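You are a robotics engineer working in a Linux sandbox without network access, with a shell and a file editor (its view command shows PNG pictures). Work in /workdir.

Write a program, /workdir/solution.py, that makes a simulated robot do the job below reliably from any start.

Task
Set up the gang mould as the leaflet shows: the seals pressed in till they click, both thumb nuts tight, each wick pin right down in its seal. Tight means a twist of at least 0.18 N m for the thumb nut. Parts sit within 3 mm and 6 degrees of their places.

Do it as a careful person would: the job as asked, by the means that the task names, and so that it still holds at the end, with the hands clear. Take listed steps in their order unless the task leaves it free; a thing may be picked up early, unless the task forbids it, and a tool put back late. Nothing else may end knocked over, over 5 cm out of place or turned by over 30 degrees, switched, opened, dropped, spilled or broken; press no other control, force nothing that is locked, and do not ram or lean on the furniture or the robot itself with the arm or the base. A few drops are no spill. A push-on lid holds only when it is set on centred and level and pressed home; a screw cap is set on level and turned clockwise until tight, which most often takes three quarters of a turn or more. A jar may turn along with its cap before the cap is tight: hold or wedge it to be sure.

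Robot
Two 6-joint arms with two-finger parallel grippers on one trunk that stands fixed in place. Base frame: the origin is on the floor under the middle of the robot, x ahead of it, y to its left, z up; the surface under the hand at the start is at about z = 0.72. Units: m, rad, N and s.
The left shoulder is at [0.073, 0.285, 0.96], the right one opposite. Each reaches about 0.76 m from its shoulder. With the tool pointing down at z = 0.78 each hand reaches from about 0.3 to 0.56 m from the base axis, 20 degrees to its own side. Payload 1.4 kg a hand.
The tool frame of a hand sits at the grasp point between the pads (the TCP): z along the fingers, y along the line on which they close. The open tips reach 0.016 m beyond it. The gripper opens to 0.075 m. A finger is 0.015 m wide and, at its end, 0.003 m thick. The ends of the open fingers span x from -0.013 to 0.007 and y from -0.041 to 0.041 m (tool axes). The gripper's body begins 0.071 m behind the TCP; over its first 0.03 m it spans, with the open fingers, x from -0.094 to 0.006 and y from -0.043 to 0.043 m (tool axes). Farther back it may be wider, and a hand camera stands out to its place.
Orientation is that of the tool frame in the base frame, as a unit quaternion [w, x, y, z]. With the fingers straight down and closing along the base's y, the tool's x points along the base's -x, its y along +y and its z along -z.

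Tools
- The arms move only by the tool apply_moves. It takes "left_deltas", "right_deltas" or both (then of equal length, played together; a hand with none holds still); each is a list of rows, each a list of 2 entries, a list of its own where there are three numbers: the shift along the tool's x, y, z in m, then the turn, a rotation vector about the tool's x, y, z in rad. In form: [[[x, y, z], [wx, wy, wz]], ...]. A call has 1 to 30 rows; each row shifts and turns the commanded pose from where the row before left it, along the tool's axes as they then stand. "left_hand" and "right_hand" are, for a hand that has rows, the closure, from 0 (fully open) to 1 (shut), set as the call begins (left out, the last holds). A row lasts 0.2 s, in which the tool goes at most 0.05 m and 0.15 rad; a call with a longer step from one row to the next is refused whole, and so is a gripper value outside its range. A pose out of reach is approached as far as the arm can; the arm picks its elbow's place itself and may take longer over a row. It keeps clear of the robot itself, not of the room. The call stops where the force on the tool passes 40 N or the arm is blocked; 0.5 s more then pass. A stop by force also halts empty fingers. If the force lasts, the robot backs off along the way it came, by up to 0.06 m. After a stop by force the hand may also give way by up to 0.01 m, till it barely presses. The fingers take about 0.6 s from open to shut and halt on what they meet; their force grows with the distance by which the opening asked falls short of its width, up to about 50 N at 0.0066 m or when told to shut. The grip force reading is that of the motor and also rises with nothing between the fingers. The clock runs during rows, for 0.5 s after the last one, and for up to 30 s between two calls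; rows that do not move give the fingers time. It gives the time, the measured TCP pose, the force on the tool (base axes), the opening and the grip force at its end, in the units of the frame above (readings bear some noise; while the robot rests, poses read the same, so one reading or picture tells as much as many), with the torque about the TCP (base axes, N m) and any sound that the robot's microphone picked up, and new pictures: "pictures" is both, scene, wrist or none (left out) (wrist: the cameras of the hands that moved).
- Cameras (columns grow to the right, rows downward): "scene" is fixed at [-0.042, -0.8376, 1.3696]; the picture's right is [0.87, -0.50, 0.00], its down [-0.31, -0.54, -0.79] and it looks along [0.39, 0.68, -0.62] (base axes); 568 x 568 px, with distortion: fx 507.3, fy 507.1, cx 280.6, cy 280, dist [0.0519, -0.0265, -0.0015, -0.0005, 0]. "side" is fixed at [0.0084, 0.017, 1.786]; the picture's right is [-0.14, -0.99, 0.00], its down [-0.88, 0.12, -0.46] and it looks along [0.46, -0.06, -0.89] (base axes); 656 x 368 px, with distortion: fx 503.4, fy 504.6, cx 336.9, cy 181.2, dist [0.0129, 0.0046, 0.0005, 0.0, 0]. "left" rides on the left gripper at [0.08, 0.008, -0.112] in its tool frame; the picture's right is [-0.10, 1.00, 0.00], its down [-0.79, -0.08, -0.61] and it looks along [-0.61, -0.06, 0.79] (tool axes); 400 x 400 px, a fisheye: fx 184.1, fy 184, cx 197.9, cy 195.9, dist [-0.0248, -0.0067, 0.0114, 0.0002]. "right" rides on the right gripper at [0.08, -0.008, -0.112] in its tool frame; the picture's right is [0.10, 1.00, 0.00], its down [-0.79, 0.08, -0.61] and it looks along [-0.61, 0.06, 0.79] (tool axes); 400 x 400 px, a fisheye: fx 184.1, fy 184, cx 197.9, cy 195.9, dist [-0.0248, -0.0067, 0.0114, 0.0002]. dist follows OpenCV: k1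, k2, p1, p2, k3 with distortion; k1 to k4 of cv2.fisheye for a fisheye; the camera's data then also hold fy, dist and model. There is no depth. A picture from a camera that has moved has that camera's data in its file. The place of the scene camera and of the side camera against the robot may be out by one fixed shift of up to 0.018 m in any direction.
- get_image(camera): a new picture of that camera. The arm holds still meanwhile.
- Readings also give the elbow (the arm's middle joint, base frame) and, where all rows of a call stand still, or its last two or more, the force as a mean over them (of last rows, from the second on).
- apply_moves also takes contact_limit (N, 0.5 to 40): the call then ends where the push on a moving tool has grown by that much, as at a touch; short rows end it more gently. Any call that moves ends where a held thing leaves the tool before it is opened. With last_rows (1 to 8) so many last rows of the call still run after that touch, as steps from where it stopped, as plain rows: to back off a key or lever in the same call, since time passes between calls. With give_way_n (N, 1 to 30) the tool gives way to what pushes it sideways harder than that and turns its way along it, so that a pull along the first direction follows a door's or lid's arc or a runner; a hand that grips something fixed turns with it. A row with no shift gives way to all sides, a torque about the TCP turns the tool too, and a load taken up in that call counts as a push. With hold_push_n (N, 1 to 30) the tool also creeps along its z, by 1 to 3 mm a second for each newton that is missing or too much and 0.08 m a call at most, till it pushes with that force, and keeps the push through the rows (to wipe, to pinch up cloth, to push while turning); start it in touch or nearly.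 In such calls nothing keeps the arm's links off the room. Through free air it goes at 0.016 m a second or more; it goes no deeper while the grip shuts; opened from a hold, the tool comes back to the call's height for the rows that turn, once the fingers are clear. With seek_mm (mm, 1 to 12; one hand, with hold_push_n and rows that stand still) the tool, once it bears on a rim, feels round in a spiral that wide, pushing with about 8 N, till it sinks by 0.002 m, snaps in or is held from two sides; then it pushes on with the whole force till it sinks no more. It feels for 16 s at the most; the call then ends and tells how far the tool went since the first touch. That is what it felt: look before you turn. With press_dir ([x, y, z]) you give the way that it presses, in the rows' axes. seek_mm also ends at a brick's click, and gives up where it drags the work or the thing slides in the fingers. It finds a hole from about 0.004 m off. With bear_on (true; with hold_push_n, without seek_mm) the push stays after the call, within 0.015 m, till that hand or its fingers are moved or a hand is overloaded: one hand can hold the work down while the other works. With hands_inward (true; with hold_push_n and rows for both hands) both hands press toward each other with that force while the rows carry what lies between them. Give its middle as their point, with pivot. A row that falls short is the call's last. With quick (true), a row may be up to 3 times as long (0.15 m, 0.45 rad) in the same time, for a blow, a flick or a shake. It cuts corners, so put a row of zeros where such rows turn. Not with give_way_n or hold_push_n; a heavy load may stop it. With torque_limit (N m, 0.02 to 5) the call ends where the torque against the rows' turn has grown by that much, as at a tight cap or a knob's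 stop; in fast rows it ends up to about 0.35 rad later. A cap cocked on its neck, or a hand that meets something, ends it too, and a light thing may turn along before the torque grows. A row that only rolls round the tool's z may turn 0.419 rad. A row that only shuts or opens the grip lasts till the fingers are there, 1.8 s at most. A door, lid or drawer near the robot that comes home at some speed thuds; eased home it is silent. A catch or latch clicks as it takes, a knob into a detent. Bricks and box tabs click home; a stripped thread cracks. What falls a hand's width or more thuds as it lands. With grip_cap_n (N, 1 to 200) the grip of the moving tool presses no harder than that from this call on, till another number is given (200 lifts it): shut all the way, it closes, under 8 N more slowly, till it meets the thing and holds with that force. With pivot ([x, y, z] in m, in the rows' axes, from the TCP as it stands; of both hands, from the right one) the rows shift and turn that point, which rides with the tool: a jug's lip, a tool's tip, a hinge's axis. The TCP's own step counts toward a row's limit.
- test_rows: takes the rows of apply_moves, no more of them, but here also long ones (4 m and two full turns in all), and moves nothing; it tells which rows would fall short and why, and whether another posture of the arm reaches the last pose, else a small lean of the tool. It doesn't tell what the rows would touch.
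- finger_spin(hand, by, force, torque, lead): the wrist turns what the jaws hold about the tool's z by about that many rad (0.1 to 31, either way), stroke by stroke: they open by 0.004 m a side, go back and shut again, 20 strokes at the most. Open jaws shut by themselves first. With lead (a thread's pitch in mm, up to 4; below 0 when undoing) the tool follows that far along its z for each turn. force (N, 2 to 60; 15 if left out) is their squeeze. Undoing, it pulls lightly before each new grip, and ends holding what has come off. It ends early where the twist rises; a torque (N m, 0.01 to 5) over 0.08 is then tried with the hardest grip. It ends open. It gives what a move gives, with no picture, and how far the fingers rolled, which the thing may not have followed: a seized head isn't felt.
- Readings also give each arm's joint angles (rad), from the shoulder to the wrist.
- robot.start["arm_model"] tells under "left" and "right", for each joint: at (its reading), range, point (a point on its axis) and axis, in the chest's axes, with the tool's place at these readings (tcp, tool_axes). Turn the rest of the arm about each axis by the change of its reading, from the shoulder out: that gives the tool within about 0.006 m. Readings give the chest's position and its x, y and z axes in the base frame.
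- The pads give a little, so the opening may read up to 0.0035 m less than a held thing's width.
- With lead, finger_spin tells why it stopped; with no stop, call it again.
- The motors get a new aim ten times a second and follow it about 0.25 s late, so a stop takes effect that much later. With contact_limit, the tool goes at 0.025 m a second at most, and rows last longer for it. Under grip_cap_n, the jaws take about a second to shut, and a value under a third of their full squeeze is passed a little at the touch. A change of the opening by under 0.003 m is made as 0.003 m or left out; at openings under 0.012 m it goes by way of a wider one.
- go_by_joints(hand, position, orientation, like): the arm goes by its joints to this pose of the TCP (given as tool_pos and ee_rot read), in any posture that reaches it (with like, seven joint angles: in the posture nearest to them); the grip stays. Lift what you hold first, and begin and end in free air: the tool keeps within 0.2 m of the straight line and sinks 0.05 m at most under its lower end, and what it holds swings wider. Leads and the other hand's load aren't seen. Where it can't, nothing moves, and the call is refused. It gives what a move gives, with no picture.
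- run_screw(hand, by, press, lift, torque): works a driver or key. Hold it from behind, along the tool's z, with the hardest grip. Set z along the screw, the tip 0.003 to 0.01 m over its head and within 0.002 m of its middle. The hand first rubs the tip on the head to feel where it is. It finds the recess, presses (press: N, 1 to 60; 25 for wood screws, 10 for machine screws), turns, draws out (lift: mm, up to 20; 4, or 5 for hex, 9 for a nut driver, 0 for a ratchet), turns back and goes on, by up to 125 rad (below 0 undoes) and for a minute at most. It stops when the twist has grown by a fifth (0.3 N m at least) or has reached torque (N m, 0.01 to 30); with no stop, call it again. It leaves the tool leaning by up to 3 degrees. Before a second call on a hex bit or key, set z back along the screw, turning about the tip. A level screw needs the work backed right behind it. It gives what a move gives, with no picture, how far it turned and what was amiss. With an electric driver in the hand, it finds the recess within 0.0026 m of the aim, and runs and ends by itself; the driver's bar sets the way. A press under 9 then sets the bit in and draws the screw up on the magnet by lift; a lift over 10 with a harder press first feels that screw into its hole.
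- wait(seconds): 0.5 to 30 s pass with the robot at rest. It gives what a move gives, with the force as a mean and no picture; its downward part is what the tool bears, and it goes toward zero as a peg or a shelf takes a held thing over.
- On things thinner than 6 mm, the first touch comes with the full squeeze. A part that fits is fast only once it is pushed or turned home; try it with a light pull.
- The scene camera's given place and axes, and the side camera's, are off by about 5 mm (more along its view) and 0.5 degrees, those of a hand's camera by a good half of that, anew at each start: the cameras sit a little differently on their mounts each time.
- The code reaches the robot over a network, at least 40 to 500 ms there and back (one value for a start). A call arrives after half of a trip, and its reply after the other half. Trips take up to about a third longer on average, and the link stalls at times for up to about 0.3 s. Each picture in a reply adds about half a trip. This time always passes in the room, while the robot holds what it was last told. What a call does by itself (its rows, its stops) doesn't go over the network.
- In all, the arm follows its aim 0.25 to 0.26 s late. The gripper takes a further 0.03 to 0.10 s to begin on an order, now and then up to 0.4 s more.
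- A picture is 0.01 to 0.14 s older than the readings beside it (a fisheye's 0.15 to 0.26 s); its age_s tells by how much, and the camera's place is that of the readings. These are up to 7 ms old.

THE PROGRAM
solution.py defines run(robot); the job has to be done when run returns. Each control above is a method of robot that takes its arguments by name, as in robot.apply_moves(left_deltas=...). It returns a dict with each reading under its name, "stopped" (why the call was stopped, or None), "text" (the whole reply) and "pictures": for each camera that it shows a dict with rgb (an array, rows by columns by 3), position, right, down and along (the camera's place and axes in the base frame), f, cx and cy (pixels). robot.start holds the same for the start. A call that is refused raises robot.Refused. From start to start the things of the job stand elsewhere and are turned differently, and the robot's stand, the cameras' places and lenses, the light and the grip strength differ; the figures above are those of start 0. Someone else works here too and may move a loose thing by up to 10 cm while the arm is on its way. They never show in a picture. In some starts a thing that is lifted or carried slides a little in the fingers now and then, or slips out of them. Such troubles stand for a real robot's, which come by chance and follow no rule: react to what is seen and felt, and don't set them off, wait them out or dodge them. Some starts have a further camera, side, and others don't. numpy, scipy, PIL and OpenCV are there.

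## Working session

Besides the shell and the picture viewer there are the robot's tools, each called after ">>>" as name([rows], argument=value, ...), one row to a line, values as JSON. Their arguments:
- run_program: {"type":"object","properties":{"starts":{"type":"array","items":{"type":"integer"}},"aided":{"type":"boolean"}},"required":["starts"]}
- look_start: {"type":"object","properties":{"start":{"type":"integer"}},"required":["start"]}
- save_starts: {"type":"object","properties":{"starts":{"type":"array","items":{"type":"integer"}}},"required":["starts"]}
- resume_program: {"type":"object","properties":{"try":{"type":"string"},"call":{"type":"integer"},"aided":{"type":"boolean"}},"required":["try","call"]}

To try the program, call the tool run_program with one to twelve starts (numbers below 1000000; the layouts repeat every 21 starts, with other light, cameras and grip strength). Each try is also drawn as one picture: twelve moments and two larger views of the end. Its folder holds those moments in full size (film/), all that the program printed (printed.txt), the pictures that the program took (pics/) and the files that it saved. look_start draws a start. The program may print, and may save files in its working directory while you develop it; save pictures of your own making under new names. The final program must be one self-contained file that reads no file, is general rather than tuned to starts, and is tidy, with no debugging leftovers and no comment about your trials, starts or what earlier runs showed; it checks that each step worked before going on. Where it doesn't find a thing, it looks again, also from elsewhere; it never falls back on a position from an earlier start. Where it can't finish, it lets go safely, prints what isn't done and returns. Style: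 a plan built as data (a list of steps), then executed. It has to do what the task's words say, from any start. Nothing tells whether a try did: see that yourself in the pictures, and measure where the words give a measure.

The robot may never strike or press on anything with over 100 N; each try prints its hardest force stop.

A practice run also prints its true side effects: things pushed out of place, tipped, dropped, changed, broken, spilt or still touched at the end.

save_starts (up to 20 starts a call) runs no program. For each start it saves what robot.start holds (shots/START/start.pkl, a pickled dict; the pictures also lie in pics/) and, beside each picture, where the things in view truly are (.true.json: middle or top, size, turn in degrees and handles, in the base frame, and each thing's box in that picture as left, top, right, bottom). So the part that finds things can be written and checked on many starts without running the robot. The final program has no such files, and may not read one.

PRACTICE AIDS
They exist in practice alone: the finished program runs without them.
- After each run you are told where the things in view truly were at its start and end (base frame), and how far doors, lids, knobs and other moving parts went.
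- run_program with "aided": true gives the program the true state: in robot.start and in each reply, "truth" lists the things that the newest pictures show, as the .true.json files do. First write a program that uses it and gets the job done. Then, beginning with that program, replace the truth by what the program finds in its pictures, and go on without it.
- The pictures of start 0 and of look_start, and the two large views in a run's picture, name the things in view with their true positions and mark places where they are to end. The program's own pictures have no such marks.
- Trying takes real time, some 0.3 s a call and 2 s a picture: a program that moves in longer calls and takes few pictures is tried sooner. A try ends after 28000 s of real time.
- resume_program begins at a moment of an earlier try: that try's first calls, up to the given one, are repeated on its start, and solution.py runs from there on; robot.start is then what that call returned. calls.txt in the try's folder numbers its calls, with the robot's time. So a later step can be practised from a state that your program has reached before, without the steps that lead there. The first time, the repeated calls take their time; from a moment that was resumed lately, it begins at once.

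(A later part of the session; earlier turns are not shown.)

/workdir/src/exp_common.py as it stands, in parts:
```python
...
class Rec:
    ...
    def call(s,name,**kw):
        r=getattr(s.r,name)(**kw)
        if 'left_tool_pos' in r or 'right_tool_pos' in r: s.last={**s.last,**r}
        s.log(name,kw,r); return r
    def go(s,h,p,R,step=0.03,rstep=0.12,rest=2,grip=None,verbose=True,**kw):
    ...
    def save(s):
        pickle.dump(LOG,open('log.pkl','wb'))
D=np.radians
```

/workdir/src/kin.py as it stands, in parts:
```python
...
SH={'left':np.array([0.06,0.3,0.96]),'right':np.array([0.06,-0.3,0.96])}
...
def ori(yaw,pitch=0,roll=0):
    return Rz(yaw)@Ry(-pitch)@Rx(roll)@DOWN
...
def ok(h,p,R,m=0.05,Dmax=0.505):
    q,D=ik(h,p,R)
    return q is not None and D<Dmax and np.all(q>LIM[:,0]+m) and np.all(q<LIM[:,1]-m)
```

```bash
cd /workdir; ls -R runs/003_start1 | head -60; head -20 runs/003_start1/printed.txt; cat runs/003_start1/calls.txt | cut -c1-200 | head -5
```

```text
runs/003_start1:
calls.txt
film
film.png
log.pkl
pics
printed.txt
solution.py

runs/003_start1/film:
00_0s.png
01_5s.png
02_5s.png
03_11s.png
04_11s.png
05_17s.png
06_17s.png
07_23s.png
08_23s.png
09_24s.png
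10_24s.png
11_28s.png

runs/003_start1/pics:
000_left.json
000_left.png
000_right.json
000_right.png
000_scene.json
000_scene.png
000_side.json
000_side.png
001_right.json
001_right.png
002_left.json
002_left.png
004_right.json
004_right.png
005_right.json
005_right.png
006_right.json
006_right.png
008_right.json
008_right.png
009_right.json
009_right.png
010_right.json
010_right.png
012_right.json
012_right.png
013_right.json
013_right.png
014_right.json
014_right.png
016_right.json
016_right.png
016_scene.json
016_scene.png
017_left.json
017_left.png
/workdir/runs/003_start1 True 2
right cmd [ 0.33 -0.25  0.95] err [0.3 1.6 1.2] [-0.  -0.   0.1] F [0.9, -0.4, 0.6] w 0.075 None t 2.6
clock: 2.6
left_tool_pos: [0.3065, 0.1302, 0.971]
left_ee_rot: [-0.001, 0.003, 1.0, 0.0]
left_wrist_force: [-0.4, -0.5, -0.3]
left_mean force: [-0.33, 0.25, 0.01]
left_moment: [0.01, 0.01, -0.02]
left_gripper_width: 0.075
left_grasp_force: 0.0
left_joint angles: [0.529, 0.248, 0.0, 1.581, 1.314, 1.571, 0.524]
left_elbow: [0.1331, 0.2569, 1.2161]
right_tool_pos: [0.3303, -0.2484, 0.9512]
right_ee_rot: [0.171, -0.172, 0.97, 0.03]
right_wrist_force: [0.9, -0.4, 0.6]
right_mean force: [1.99, -0.56, 1.91]
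right_moment: [0.05, 0.02, 0.04]
right_gripper_width: 0.075
right_grasp_force: 0.0
right_joint angles: [0.18, -0.136, 0.0, 2.063, 0.869, 1.513, -0.162]
1 2.6 s apply_moves
2 5.1 s apply_moves
3 7.5 s apply_moves
4 9.2 s apply_moves
5 11.1 s apply_moves
```

```bash
cd /workdir; cat > tmp/sheet.py <<'E'
import sys,glob
from PIL import Image,ImageDraw
def sheet(files,out,cols=3,size=640,crop=None):
    rows=(len(files)+cols-1)//cols
    ims=[]
    for f in files:
        im=Image.open(f).convert('RGB')
        if crop: im=im.crop(crop)
        im=im.resize((size,int(size*im.size[1]/im.size[0])),Image.BICUBIC)
        ImageDraw.Draw(im).text((3,3),f.split('/')[-1],fill=(255,255,0)); ims.append(im)
    hh=max(i.size[1] for i in ims)
    W=Image.new('RGB',(size*cols,hh*rows))
    for i,im in enumerate(ims): W.paste(im,((i%cols)*size,(i//cols)*hh))
    W.save(out)
if __name__=='__main__':
    import argparse
    a=argparse.ArgumentParser(); a.add_argument('files',nargs='+'); a.add_argument('-c',type=int,default=3); a.add_argument('-s',type=int,default=640); a.add_argument('-o',default='tmp/a.png'); a.add_argument('--crop',default=None)
    a=a.parse_args(); sheet(a.files,a.o,a.c,a.s,tuple(map(int,a.crop.split(','))) if a.crop else None)
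E
cd runs/003_start1/pics; python3 /workdir/tmp/sheet.py 004_right.png 005_right.png 008_right.png 009_right.png 013_right.png 017_left.png -o /workdir/tmp/a.png
```

```text
(no output)
```

View /workdir/tmp/a.png

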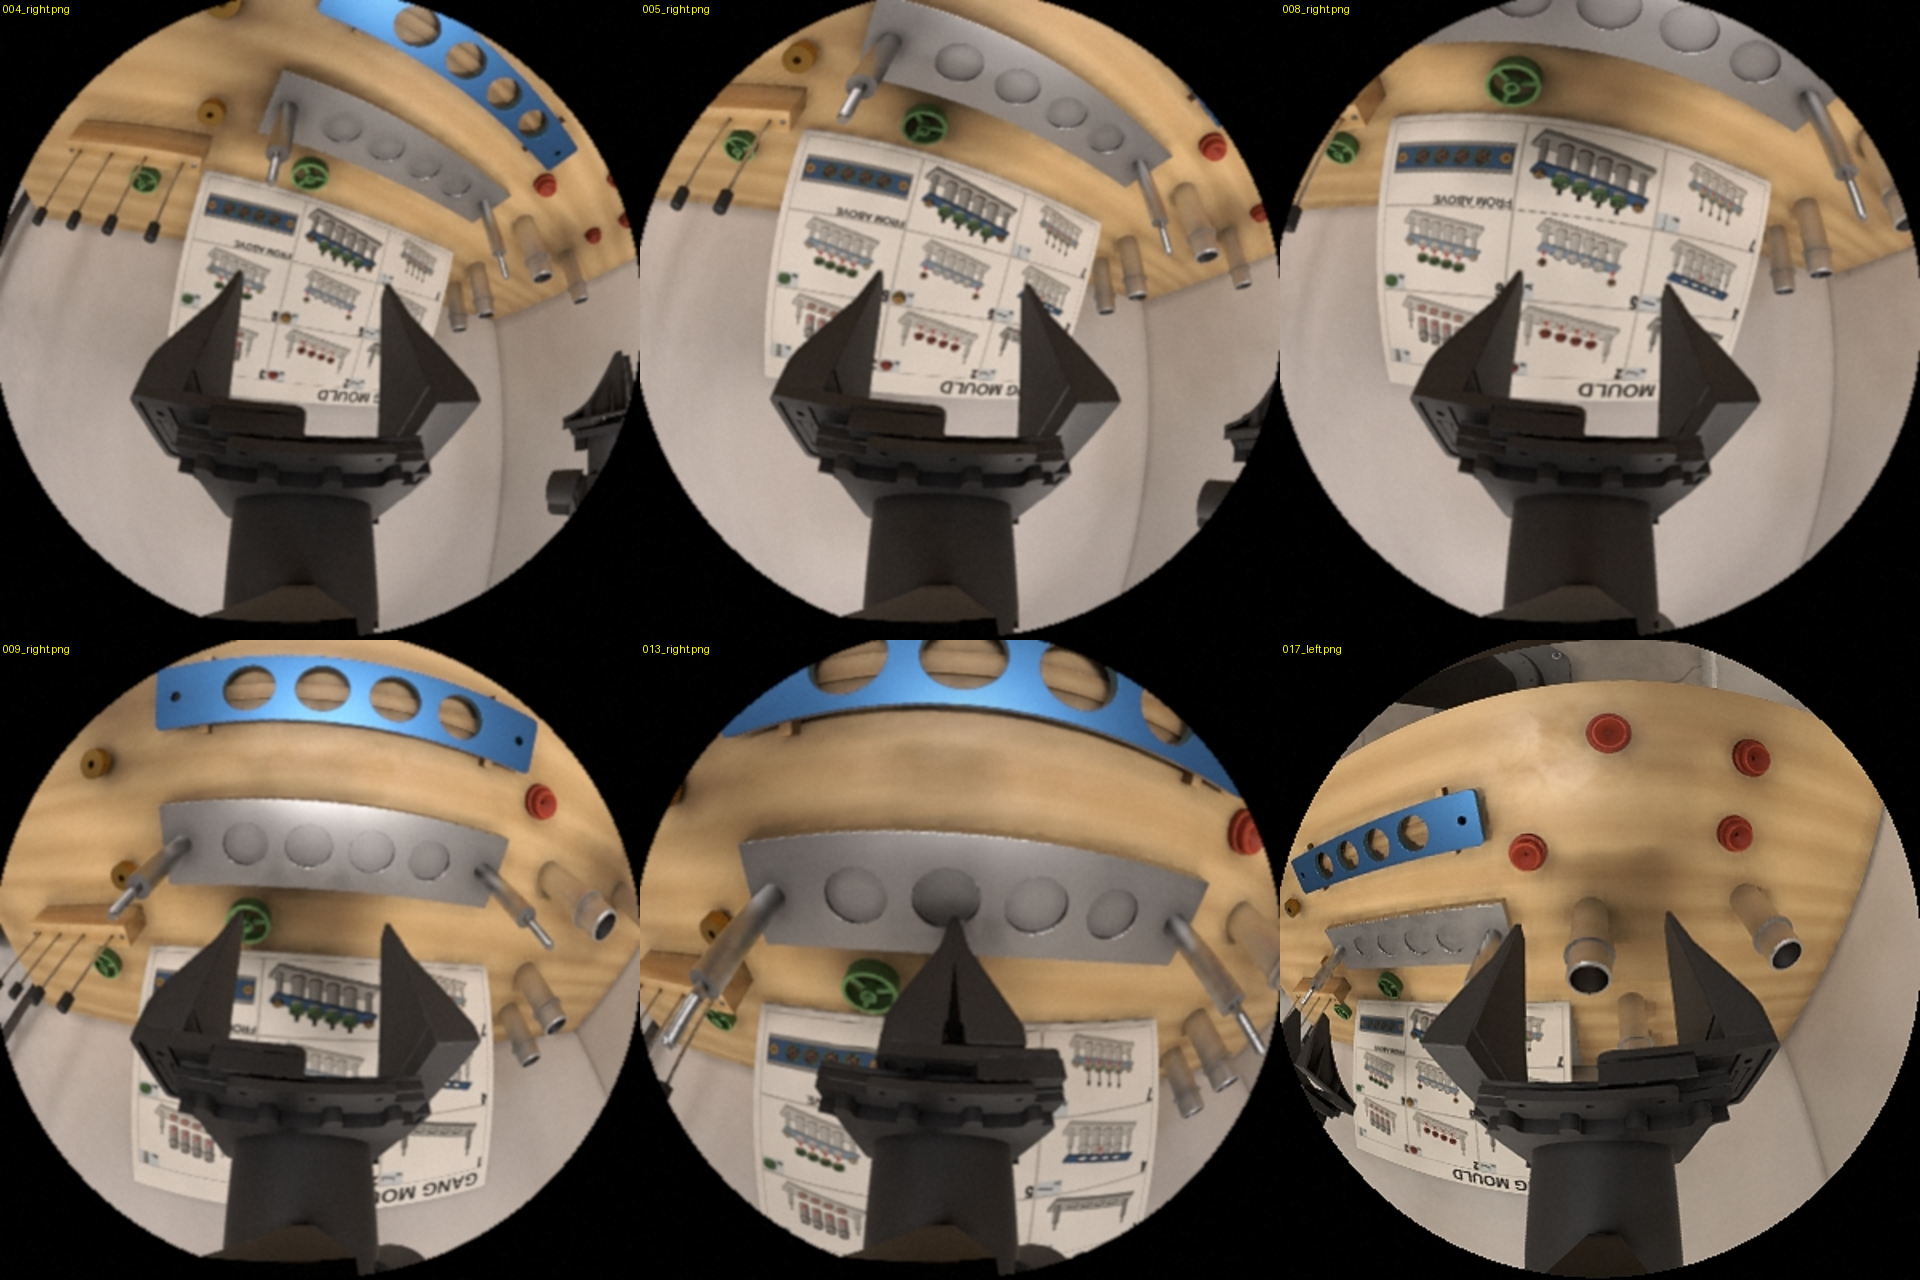

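```bash
cd /workdir; cat > src/cam.py <<'E'
import cv2
class Cam:
    """pose (R: columns right, down, along) and lens"""
    def __init__(s,pic):
        s.rgb=pic.get('rgb'); s.p=np.array(pic['position'],float)
        R=np.array([pic['right'],pic['down'],pic['along']],float).T
        u,_,v=np.linalg.svd(R); s.R=u@v
        s.f=np.array([pic['f'],pic.get('fy',pic['f'])]); s.c=np.array([pic['cx'],pic['cy']])
        s.k=np.array(pic.get('dist',[0]*5),float); s.fish=pic.get('model')=='fisheye'
    def pix(s,X):
        x,y,z=X[...,0],X[...,1],X[...,2]; k=s.k
        if s.fish:
            r=np.hypot(x,y)+1e-12; t=np.arctan2(r,z); t2=t*t
            g=t*(1+t2*(k[0]+t2*(k[1]+t2*(k[2]+t2*k[3]))))/r
            return np.stack([x*g,y*g],-1)*s.f+s.c
        x=x/z;y=y/z;r2=x*x+y*y; g=1+r2*(k[0]+r2*(k[1]+r2*k[4]))
        return np.stack([x*g+2*k[2]*x*y+k[3]*(r2+2*x*x),y*g+k[2]*(r2+2*y*y)+2*k[3]*x*y],-1)*s.f+s.c
    def proj(s,P): return s.pix((np.asarray(P,float)-s.p)@s.R)
    def dirs(s,uv):
        d=(np.asarray(uv,float)-s.c)/s.f; k=s.k
        if s.fish:
            r=np.linalg.norm(d,axis=-1)+1e-12; t=r.copy()
            for _ in range(8):
                t2=t*t; t=r/(1+t2*(k[0]+t2*(k[1]+t2*(k[2]+t2*k[3]))))
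            return np.concatenate([d*(np.sin(t)/r)[...,None],np.cos(t)[...,None]],-1)
        u=cv2.undistortPoints(d.reshape(-1,1,2),np.eye(3),k).reshape(d.shape)
        v=np.concatenate([u,np.ones(d.shape[:-1]+(1,))],-1)
        return v/np.linalg.norm(v,axis=-1,keepdims=True)
    def ray(s,uv): return s.dirs(uv)@s.R.T
    def onz(s,uv,z):
        d=s.ray(uv); return s.p+d*((z-s.p[2])/d[...,2])[...,None]
    def warp(s,P,interp=cv2.INTER_CUBIC):
        uv=s.proj(P).astype(np.float32); return cv2.remap(s.rgb,uv[...,0],uv[...,1],interp)
E
cat > tmp/lib.py <<'E'
import pickle,json,glob,os,sys
exec(open('/workdir/src/kin.py').read()); exec(open('/workdir/src/cam.py').read())
from PIL import Image
np.set_printoptions(precision=4,suppress=True,linewidth=200)
def load(f):
    j=json.load(open(f.replace('.png','.json'))); j['rgb']=np.array(Image.open(f).convert('RGB')); return Cam(j)
def save(a,f='/workdir/tmp/a.png'): Image.fromarray(np.clip(a,0,255).astype(np.uint8)).save(f)
def pinhole(c,target,fov=60,n=900,up=(0,0,1)):
    z=np.array(target,float)-c.p; z/=np.linalg.norm(z); x=np.cross(z,up); x/=np.linalg.norm(x); y=np.cross(z,x)
    t=np.tan(np.radians(fov/2))*np.linspace(-1,1,n)
    return c.warp(c.p+z+t[None,:,None]*x+t[:,None,None]*y,cv2.INTER_LANCZOS4)
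E
python3 -c "
exec(open('tmp/lib.py').read())
c=load('runs/003_start1/pics/008_right.png')
save(pinhole(c,[0.62,0.01,0.80],85,1300))
"
```

```text
(no output)
```

View /workdir/tmp/a.png

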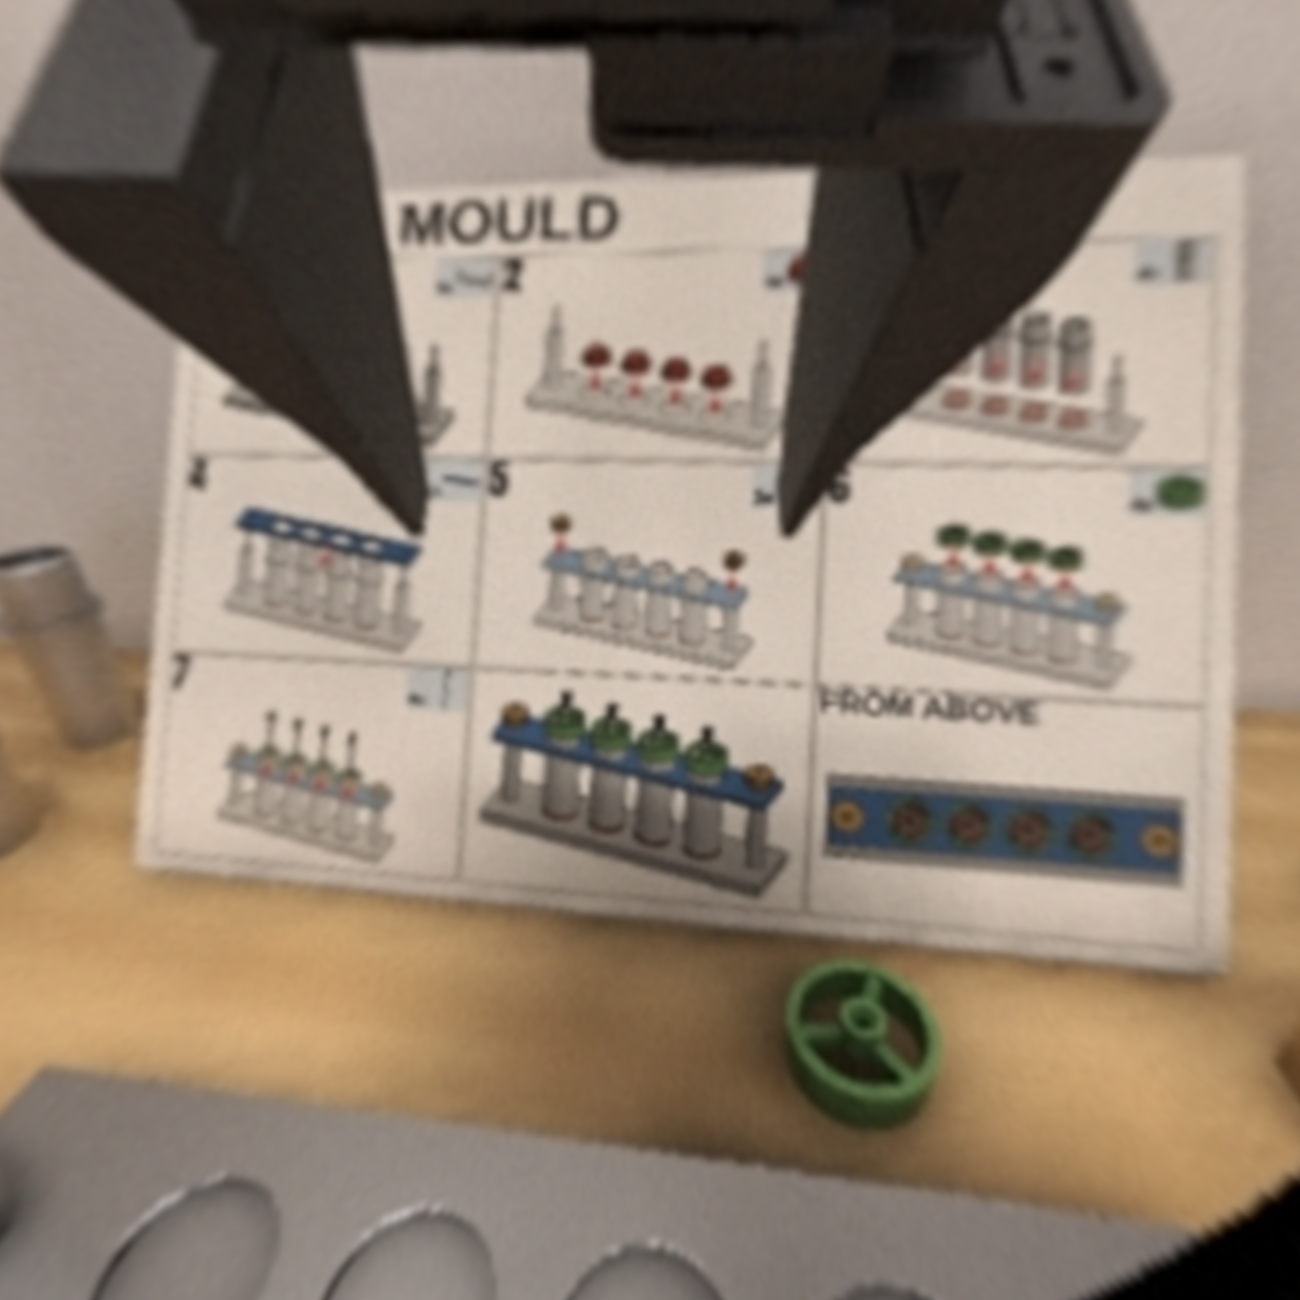

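```bash
cd /workdir; python3 -c "
exec(open('tmp/lib.py').read())
for i in range(40):
    s=''
    for h in ['left','right']:
        c=load(f'shots/{i}/pics/000_{h}.png'); g=c.rgb.astype(np.float32).mean(2)
        g1=cv2.GaussianBlur(g,(0,0),.7); g2=cv2.GaussianBlur(g,(0,0),2)
        m1=np.hypot(*np.gradient(g1))[150:330,70:330]; m2=np.hypot(*np.gradient(g2))[150:330,70:330]
        s+=' %s sharp %.2f noise %.1f mean %s corner %s'%(h,np.percentile(m1,99)/np.percentile(m2,99),np.std((g-g2)[340:370,180:220]),c.rgb[100:180,100:300].mean((0,1)).round(),c.rgb[2:8,2:8].mean().round(1))
    j=json.load(open(f'shots/{i}/pics/000_left.json'))
    print(i,s,j['cx'],j['cy'],j['dist'][0])
" | awk 'NR<=40'
```

```text
0  left sharp 2.12 noise 1.9 mean [156. 144. 127.] corner 0.2 right sharp 1.78 noise 0.7 mean [170. 156. 132.] corner 0.3 197.9 195.9 -0.0248
1  left sharp 2.08 noise 1.1 mean [151. 132. 108.] corner 0.3 right sharp 1.79 noise 1.7 mean [155. 128.  93.] corner 0.4 197.9 195.9 -0.0248
2  left sharp 1.81 noise 2.0 mean [162. 134. 104.] corner 0.8 right sharp 1.73 noise 1.6 mean [155. 128.  97.] corner 0.6 197.9 195.9 -0.0248
3  left sharp 2.00 noise 1.7 mean [159. 145. 123.] corner 0.7 right sharp 1.89 noise 0.8 mean [169. 139. 106.] corner 0.3 197.9 195.9 -0.0248
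4  left sharp 2.04 noise 1.8 mean [183. 152. 119.] corner 0.2 right sharp 1.96 noise 1.3 mean [171. 151. 121.] corner 0.3 197.9 195.9 -0.0248
5  left sharp 1.59 noise 0.7 mean [139. 137. 129.] corner 0.4 right sharp 1.55 noise 0.7 mean [143. 128. 111.] corner 0.2 197.9 195.9 -0.0248
6  left sharp 1.91 noise 1.9 mean [165. 145. 124.] corner 0.9 right sharp 2.07 noise 0.8 mean [178. 156. 125.] corner 0.2 197.9 195.9 -0.0248
7  left sharp 2.02 noise 1.1 mean [171. 145. 113.] corner 0.3 right sharp 2.02 noise 1.4 mean [191. 169. 134.] corner 0.6 197.9 195.9 -0.0248
8  left sharp 1.84 noise 1.3 mean [182. 154. 123.] corner 0.3 right sharp 1.68 noise 1.8 mean [160. 141. 114.] corner 0.5 197.9 195.9 -0.0248
9  left sharp 1.97 noise 1.5 mean [178. 155. 127.] corner 0.6 right sharp 2.10 noise 1.6 mean [200. 172. 134.] corner 0.5 197.9 195.9 -0.0248
10  left sharp 1.87 noise 1.8 mean [151. 139. 119.] corner 0.6 right sharp 1.96 noise 1.3 mean [122. 111.  97.] corner 0.9 197.9 195.9 -0.0248
11  left sharp 1.83 noise 2.3 mean [198. 172. 145.] corner 0.3 right sharp 1.94 noise 0.7 mean [198. 183. 152.] corner 0.3 197.9 195.9 -0.0248
12  left sharp 2.10 noise 0.9 mean [168. 144. 119.] corner 0.5 right sharp 2.00 noise 3.0 mean [173. 151. 124.] corner 0.5 197.9 195.9 -0.0248
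13  left sharp 1.95 noise 0.9 mean [144. 120.  98.] corner 0.1 right sharp 1.60 noise 1.6 mean [155. 144. 124.] corner 1.1 197.9 195.9 -0.0248
14  left sharp 1.95 noise 1.4 mean [180. 159. 130.] corner 0.8 right sharp 2.17 noise 2.5 mean [187. 164. 134.] corner 1.4 197.9 195.9 -0.0248
15  left sharp 1.73 noise 2.2 mean [168. 144. 116.] corner 1.6 right sharp 1.87 noise 2.2 mean [143. 124. 102.] corner 1.0 197.9 195.9 -0.0248
16  left sharp 1.75 noise 2.6 mean [166. 149. 134.] corner 1.0 right sharp 1.89 noise 1.4 mean [151. 132. 105.] corner 0.3 197.9 195.9 -0.0248
17  left sharp 1.84 noise 0.7 mean [149. 128.  98.] corner 0.4 right sharp 1.81 noise 1.1 mean [173. 143. 108.] corner 0.2 197.9 195.9 -0.0248
18  left sharp 2.10 noise 1.5 mean [155. 133. 102.] corner 0.7 right sharp 1.98 noise 0.8 mean [135. 118. 100.] corner 1.0 197.9 195.9 -0.0248
19  left sharp 1.92 noise 1.6 mean [156. 131. 101.] corner 0.8 right sharp 1.94 noise 1.4 mean [153. 135. 107.] corner 0.5 197.9 195.9 -0.0248
20  left sharp 1.81 noise 1.7 mean [153. 130. 112.] corner 0.2 right sharp 1.90 noise 1.4 mean [151. 136. 114.] corner 0.1 197.9 195.9 -0.0248
21  left sharp 2.05 noise 1.1 mean [195. 154. 113.] corner 0.9 right sharp 1.66 noise 0.8 mean [155. 131. 100.] corner 0.4 197.9 195.9 -0.0248
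22  left sharp 1.87 noise 0.9 mean [131. 117. 101.] corner 0.5 right sharp 1.82 noise 1.0 mean [156. 121.  88.] corner 0.8 197.9 195.9 -0.0248
23  left sharp 1.92 noise 1.3 mean [134. 113.  90.] corner 0.6 right sharp 1.91 noise 1.7 mean [160. 142. 114.] corner 0.5 197.9 195.9 -0.0248
24  left sharp 1.73 noise 1.4 mean [158. 146. 124.] corner 0.8 right sharp 1.74 noise 1.3 mean [150. 140. 115.] corner 0.5 197.9 195.9 -0.0248
25  left sharp 1.81 noise 1.4 mean [177. 151. 123.] corner 0.4 right sharp 1.88 noise 0.8 mean [173. 152. 124.] corner 0.3 197.9 195.9 -0.0248
26  left sharp 1.96 noise 1.0 mean [175. 162. 147.] corner 0.4 right sharp 1.91 noise 1.6 mean [164. 141. 113.] corner 0.4 197.9 195.9 -0.0248
27  left sharp 1.77 noise 0.7 mean [150. 111.  79.] corner 0.2 right sharp 1.86 noise 5.0 mean [187. 163. 125.] corner 0.2 197.9 195.9 -0.0248
28  left sharp 1.74 noise 1.0 mean [170. 144. 115.] corner 0.3 right sharp 1.89 noise 2.0 mean [161. 140. 113.] corner 0.8 197.9 195.9 -0.0248
29  left sharp 1.98 noise 2.6 mean [150. 130. 108.] corner 0.3 right sharp 2.00 noise 2.8 mean [150. 130. 104.] corner 0.9 197.9 195.9 -0.0248
30  left sharp 2.04 noise 1.9 mean [152. 129. 104.] corner 0.2 right sharp 1.68 noise 1.4 mean [196. 161. 120.] corner 0.2 197.9 195.9 -0.0248
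31  left sharp 2.08 noise 2.1 mean [159. 134. 110.] corner 1.0 right sharp 1.64 noise 0.7 mean [132. 115.  95.] corner 0.2 197.9 195.9 -0.0248
32  left sharp 1.92 noise 2.4 mean [191. 163. 135.] corner 0.8 right sharp 1.91 noise 1.5 mean [152. 137. 114.] corner 0.4 197.9 195.9 -0.0248
33  left sharp 2.03 noise 1.3 mean [162. 136. 106.] corner 0.6 right sharp 2.02 noise 1.3 mean [151. 138. 114.] corner 0.5 197.9 195.9 -0.0248
34  left sharp 2.17 noise 0.9 mean [152. 134. 111.] corner 0.6 right sharp 1.88 noise 1.0 mean [162. 139. 108.] corner 0.1 197.9 195.9 -0.0248
35  left sharp 1.81 noise 0.6 mean [173. 152. 128.] corner 0.1 right sharp 2.06 noise 1.9 mean [176. 154. 129.] corner 0.6 197.9 195.9 -0.0248
36  left sharp 2.07 noise 0.6 mean [163. 136. 106.] corner 0.2 right sharp 1.83 noise 0.9 mean [157. 137. 112.] corner 0.2 197.9 195.9 -0.0248
37  left sharp 1.87 noise 3.1 mean [153. 133. 111.] corner 0.7 right sharp 1.93 noise 1.5 mean [175. 145. 110.] corner 0.5 197.9 195.9 -0.0248
38  left sharp 2.11 noise 1.1 mean [177. 148. 118.] corner 0.2 right sharp 1.61 noise 1.4 mean [175. 152. 121.] corner 0.5 197.9 195.9 -0.0248
39  left sharp 1.81 noise 0.7 mean [180. 150. 114.] corner 0.2 right sharp 1.87 noise 1.1 mean [189. 162. 125.] corner 0.6 197.9 195.9 -0.0248
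```

```bash
cd /workdir; python3 -c "
exec(open('tmp/lib.py').read())
from PIL import ImageDraw
out=[]
for s,cn,(px,py) in [(12,'scene',(.34,-.085)),(15,'side',(.39,-.035))]:
    c=load(f'shots/{s}/pics/000_{cn}.png')
    X,Y=np.meshgrid(np.arange(-.2,.55,.001),np.arange(.65,-.6,-.001))
    im=Image.fromarray(c.warp(np.stack([X+px,Y+py,0*X+.72],-1)))
    d=ImageDraw.Draw(im)
    for k in range(0,750,50): d.line([(k,0),(k,8)],fill='yellow'); d.text((k,10),str(k-200),fill='yellow')
    for k in range(0,1250,50): d.line([(0,k),(8,k)],fill='yellow'); d.text((10,k),str(650-k),fill='yellow')
    out.append(np.array(im))
save(np.hstack(out))
"
```

```text
(no output)
```

View /workdir/tmp/a.png

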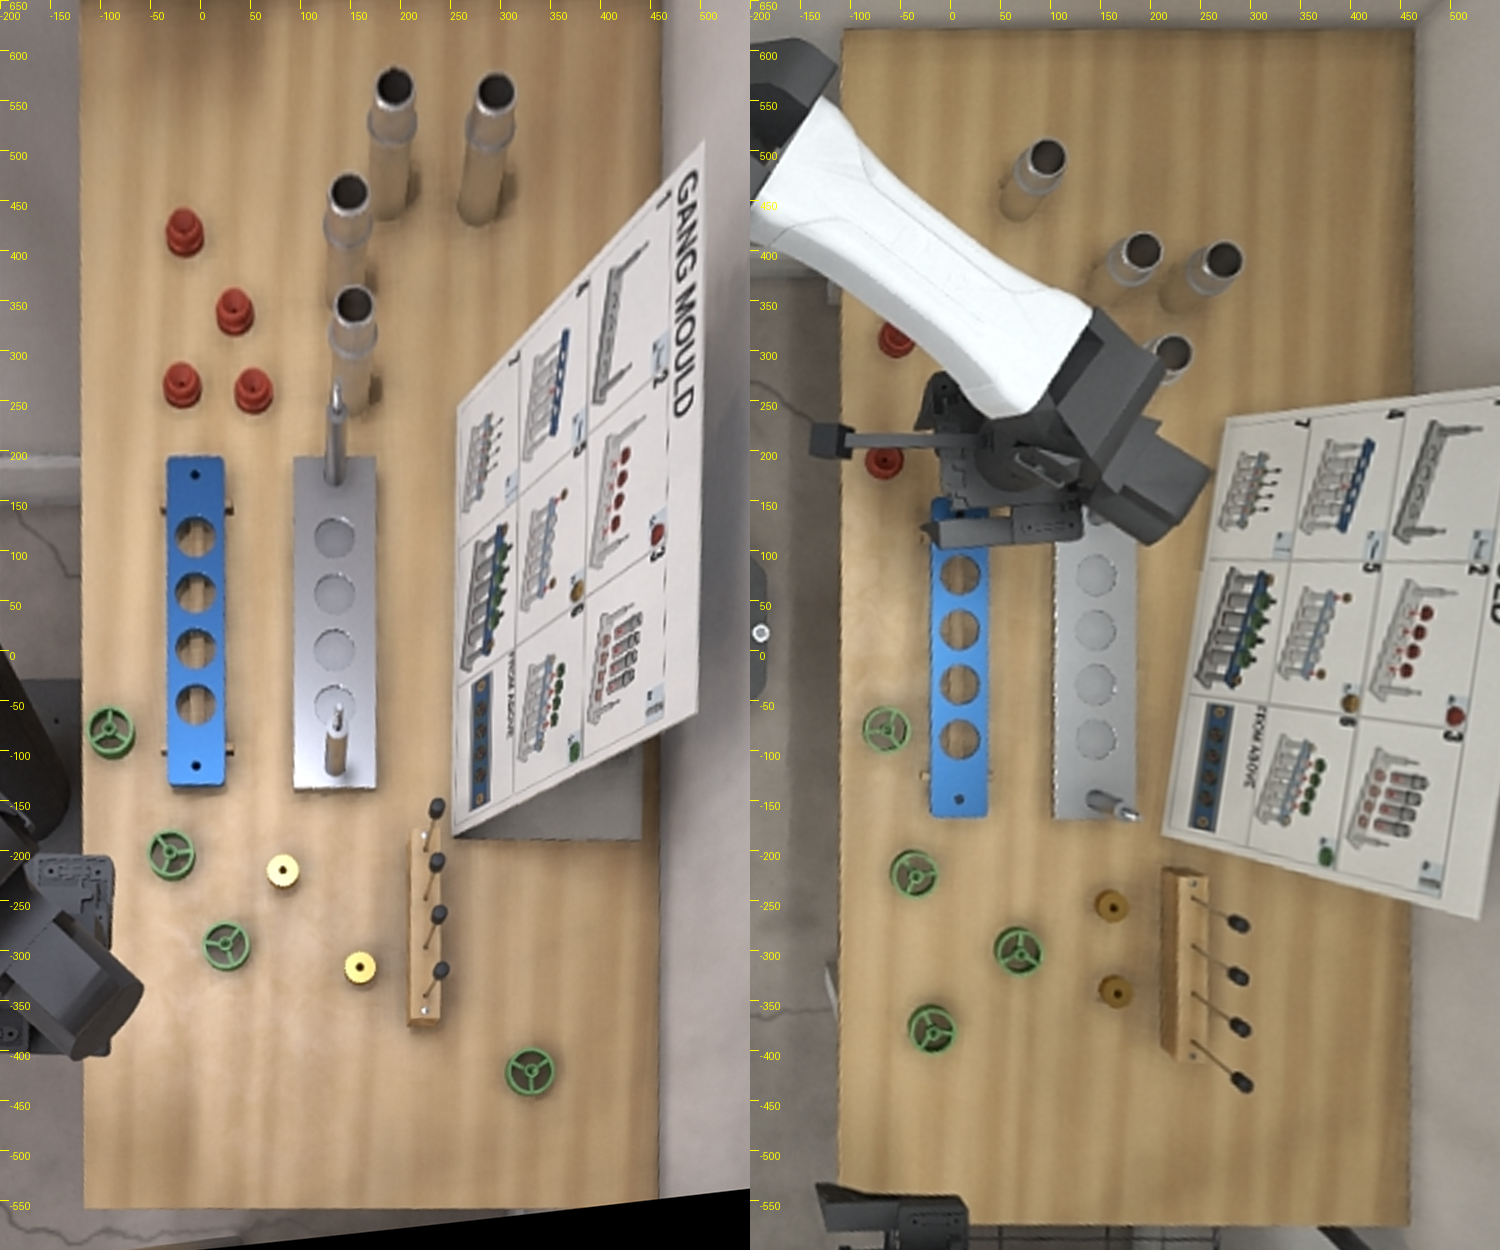

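```bash
cd /workdir; cat > src/e2.py <<'E'
def run(robot):
    b=Rec(robot); rng=np.random.default_rng(1)
    T=robot.start['truth']; T=T['things'] if isinstance(T,dict) else T
    pl=[t for t in T if t['name']=='clamp plate'][0]['centre']; bx,by=pl[0]+.135,pl[1]
    park={'left':[.28,.33,.97],'right':[.28,-.33,.97]}
    for h in park: b.go(h,park[h],ori(0))
    for h in park:
        n=0
        while n<16:
            p=np.array([rng.uniform(bx-.2,bx+.05),rng.uniform(by-.2,by+.2),rng.uniform(.89,.97)])
            az=np.arctan2(p[1]-SH[h][1],p[0]-.06)
            yaw=az+D(rng.uniform(-100,100)); pit=D(rng.uniform(-15,35))
            R=ori(yaw,pit)
            if not ok(h,p,R,.1): continue
            c=p+R@[.08,0,-.112]; al=R@[-.61,0,.79]; v=np.array([bx-.04,by,.73])-c
            if np.arccos(al@v/np.linalg.norm(v))>D(28): continue
            p0,R0=b.cmd[h]; w=Rot.from_matrix(R0.T@R).as_rotvec()
            if not all(ok(h,p0+(p-p0)*t,R0@Rot.from_rotvec(w*t).as_matrix(),.03) for t in np.linspace(0.1,1,10)): continue
            b.go(h,p,R,pictures='wrist',verbose=False); n+=1
        az=np.arctan2(by-SH[h][1],bx-.06)
        for z,pit,yaw in [(.89,30,0.6*az),(.80,30,0.6*az),(.77,30,0.6*az),(.77,25,0),(.89,25,0)]:
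            p=np.array([bx,by,z]); R=ori(yaw,D(pit))
            if ok(h,p,R): b.go(h,p,R,pictures='wrist',grip=.6)
        b.go(h,[bx-.1,by,.93],ori(0,0.2),grip=0)
        b.go(h,park[h],ori(0))
    # look at the right gripper with the left camera
    b.go('left',[.30,.17,.99],ori(D(-90),D(20)))
    for yaw in [0,45,90,-45]:
        b.go('right',[.30,-.05,.90],ori(D(yaw)))
        b.call('get_image',camera='left')
    b.call('get_image',camera='scene')
    b.save()
E
cat src/kin.py src/exp_common.py src/e2.py > solution.py
```

```text
(no output)
```

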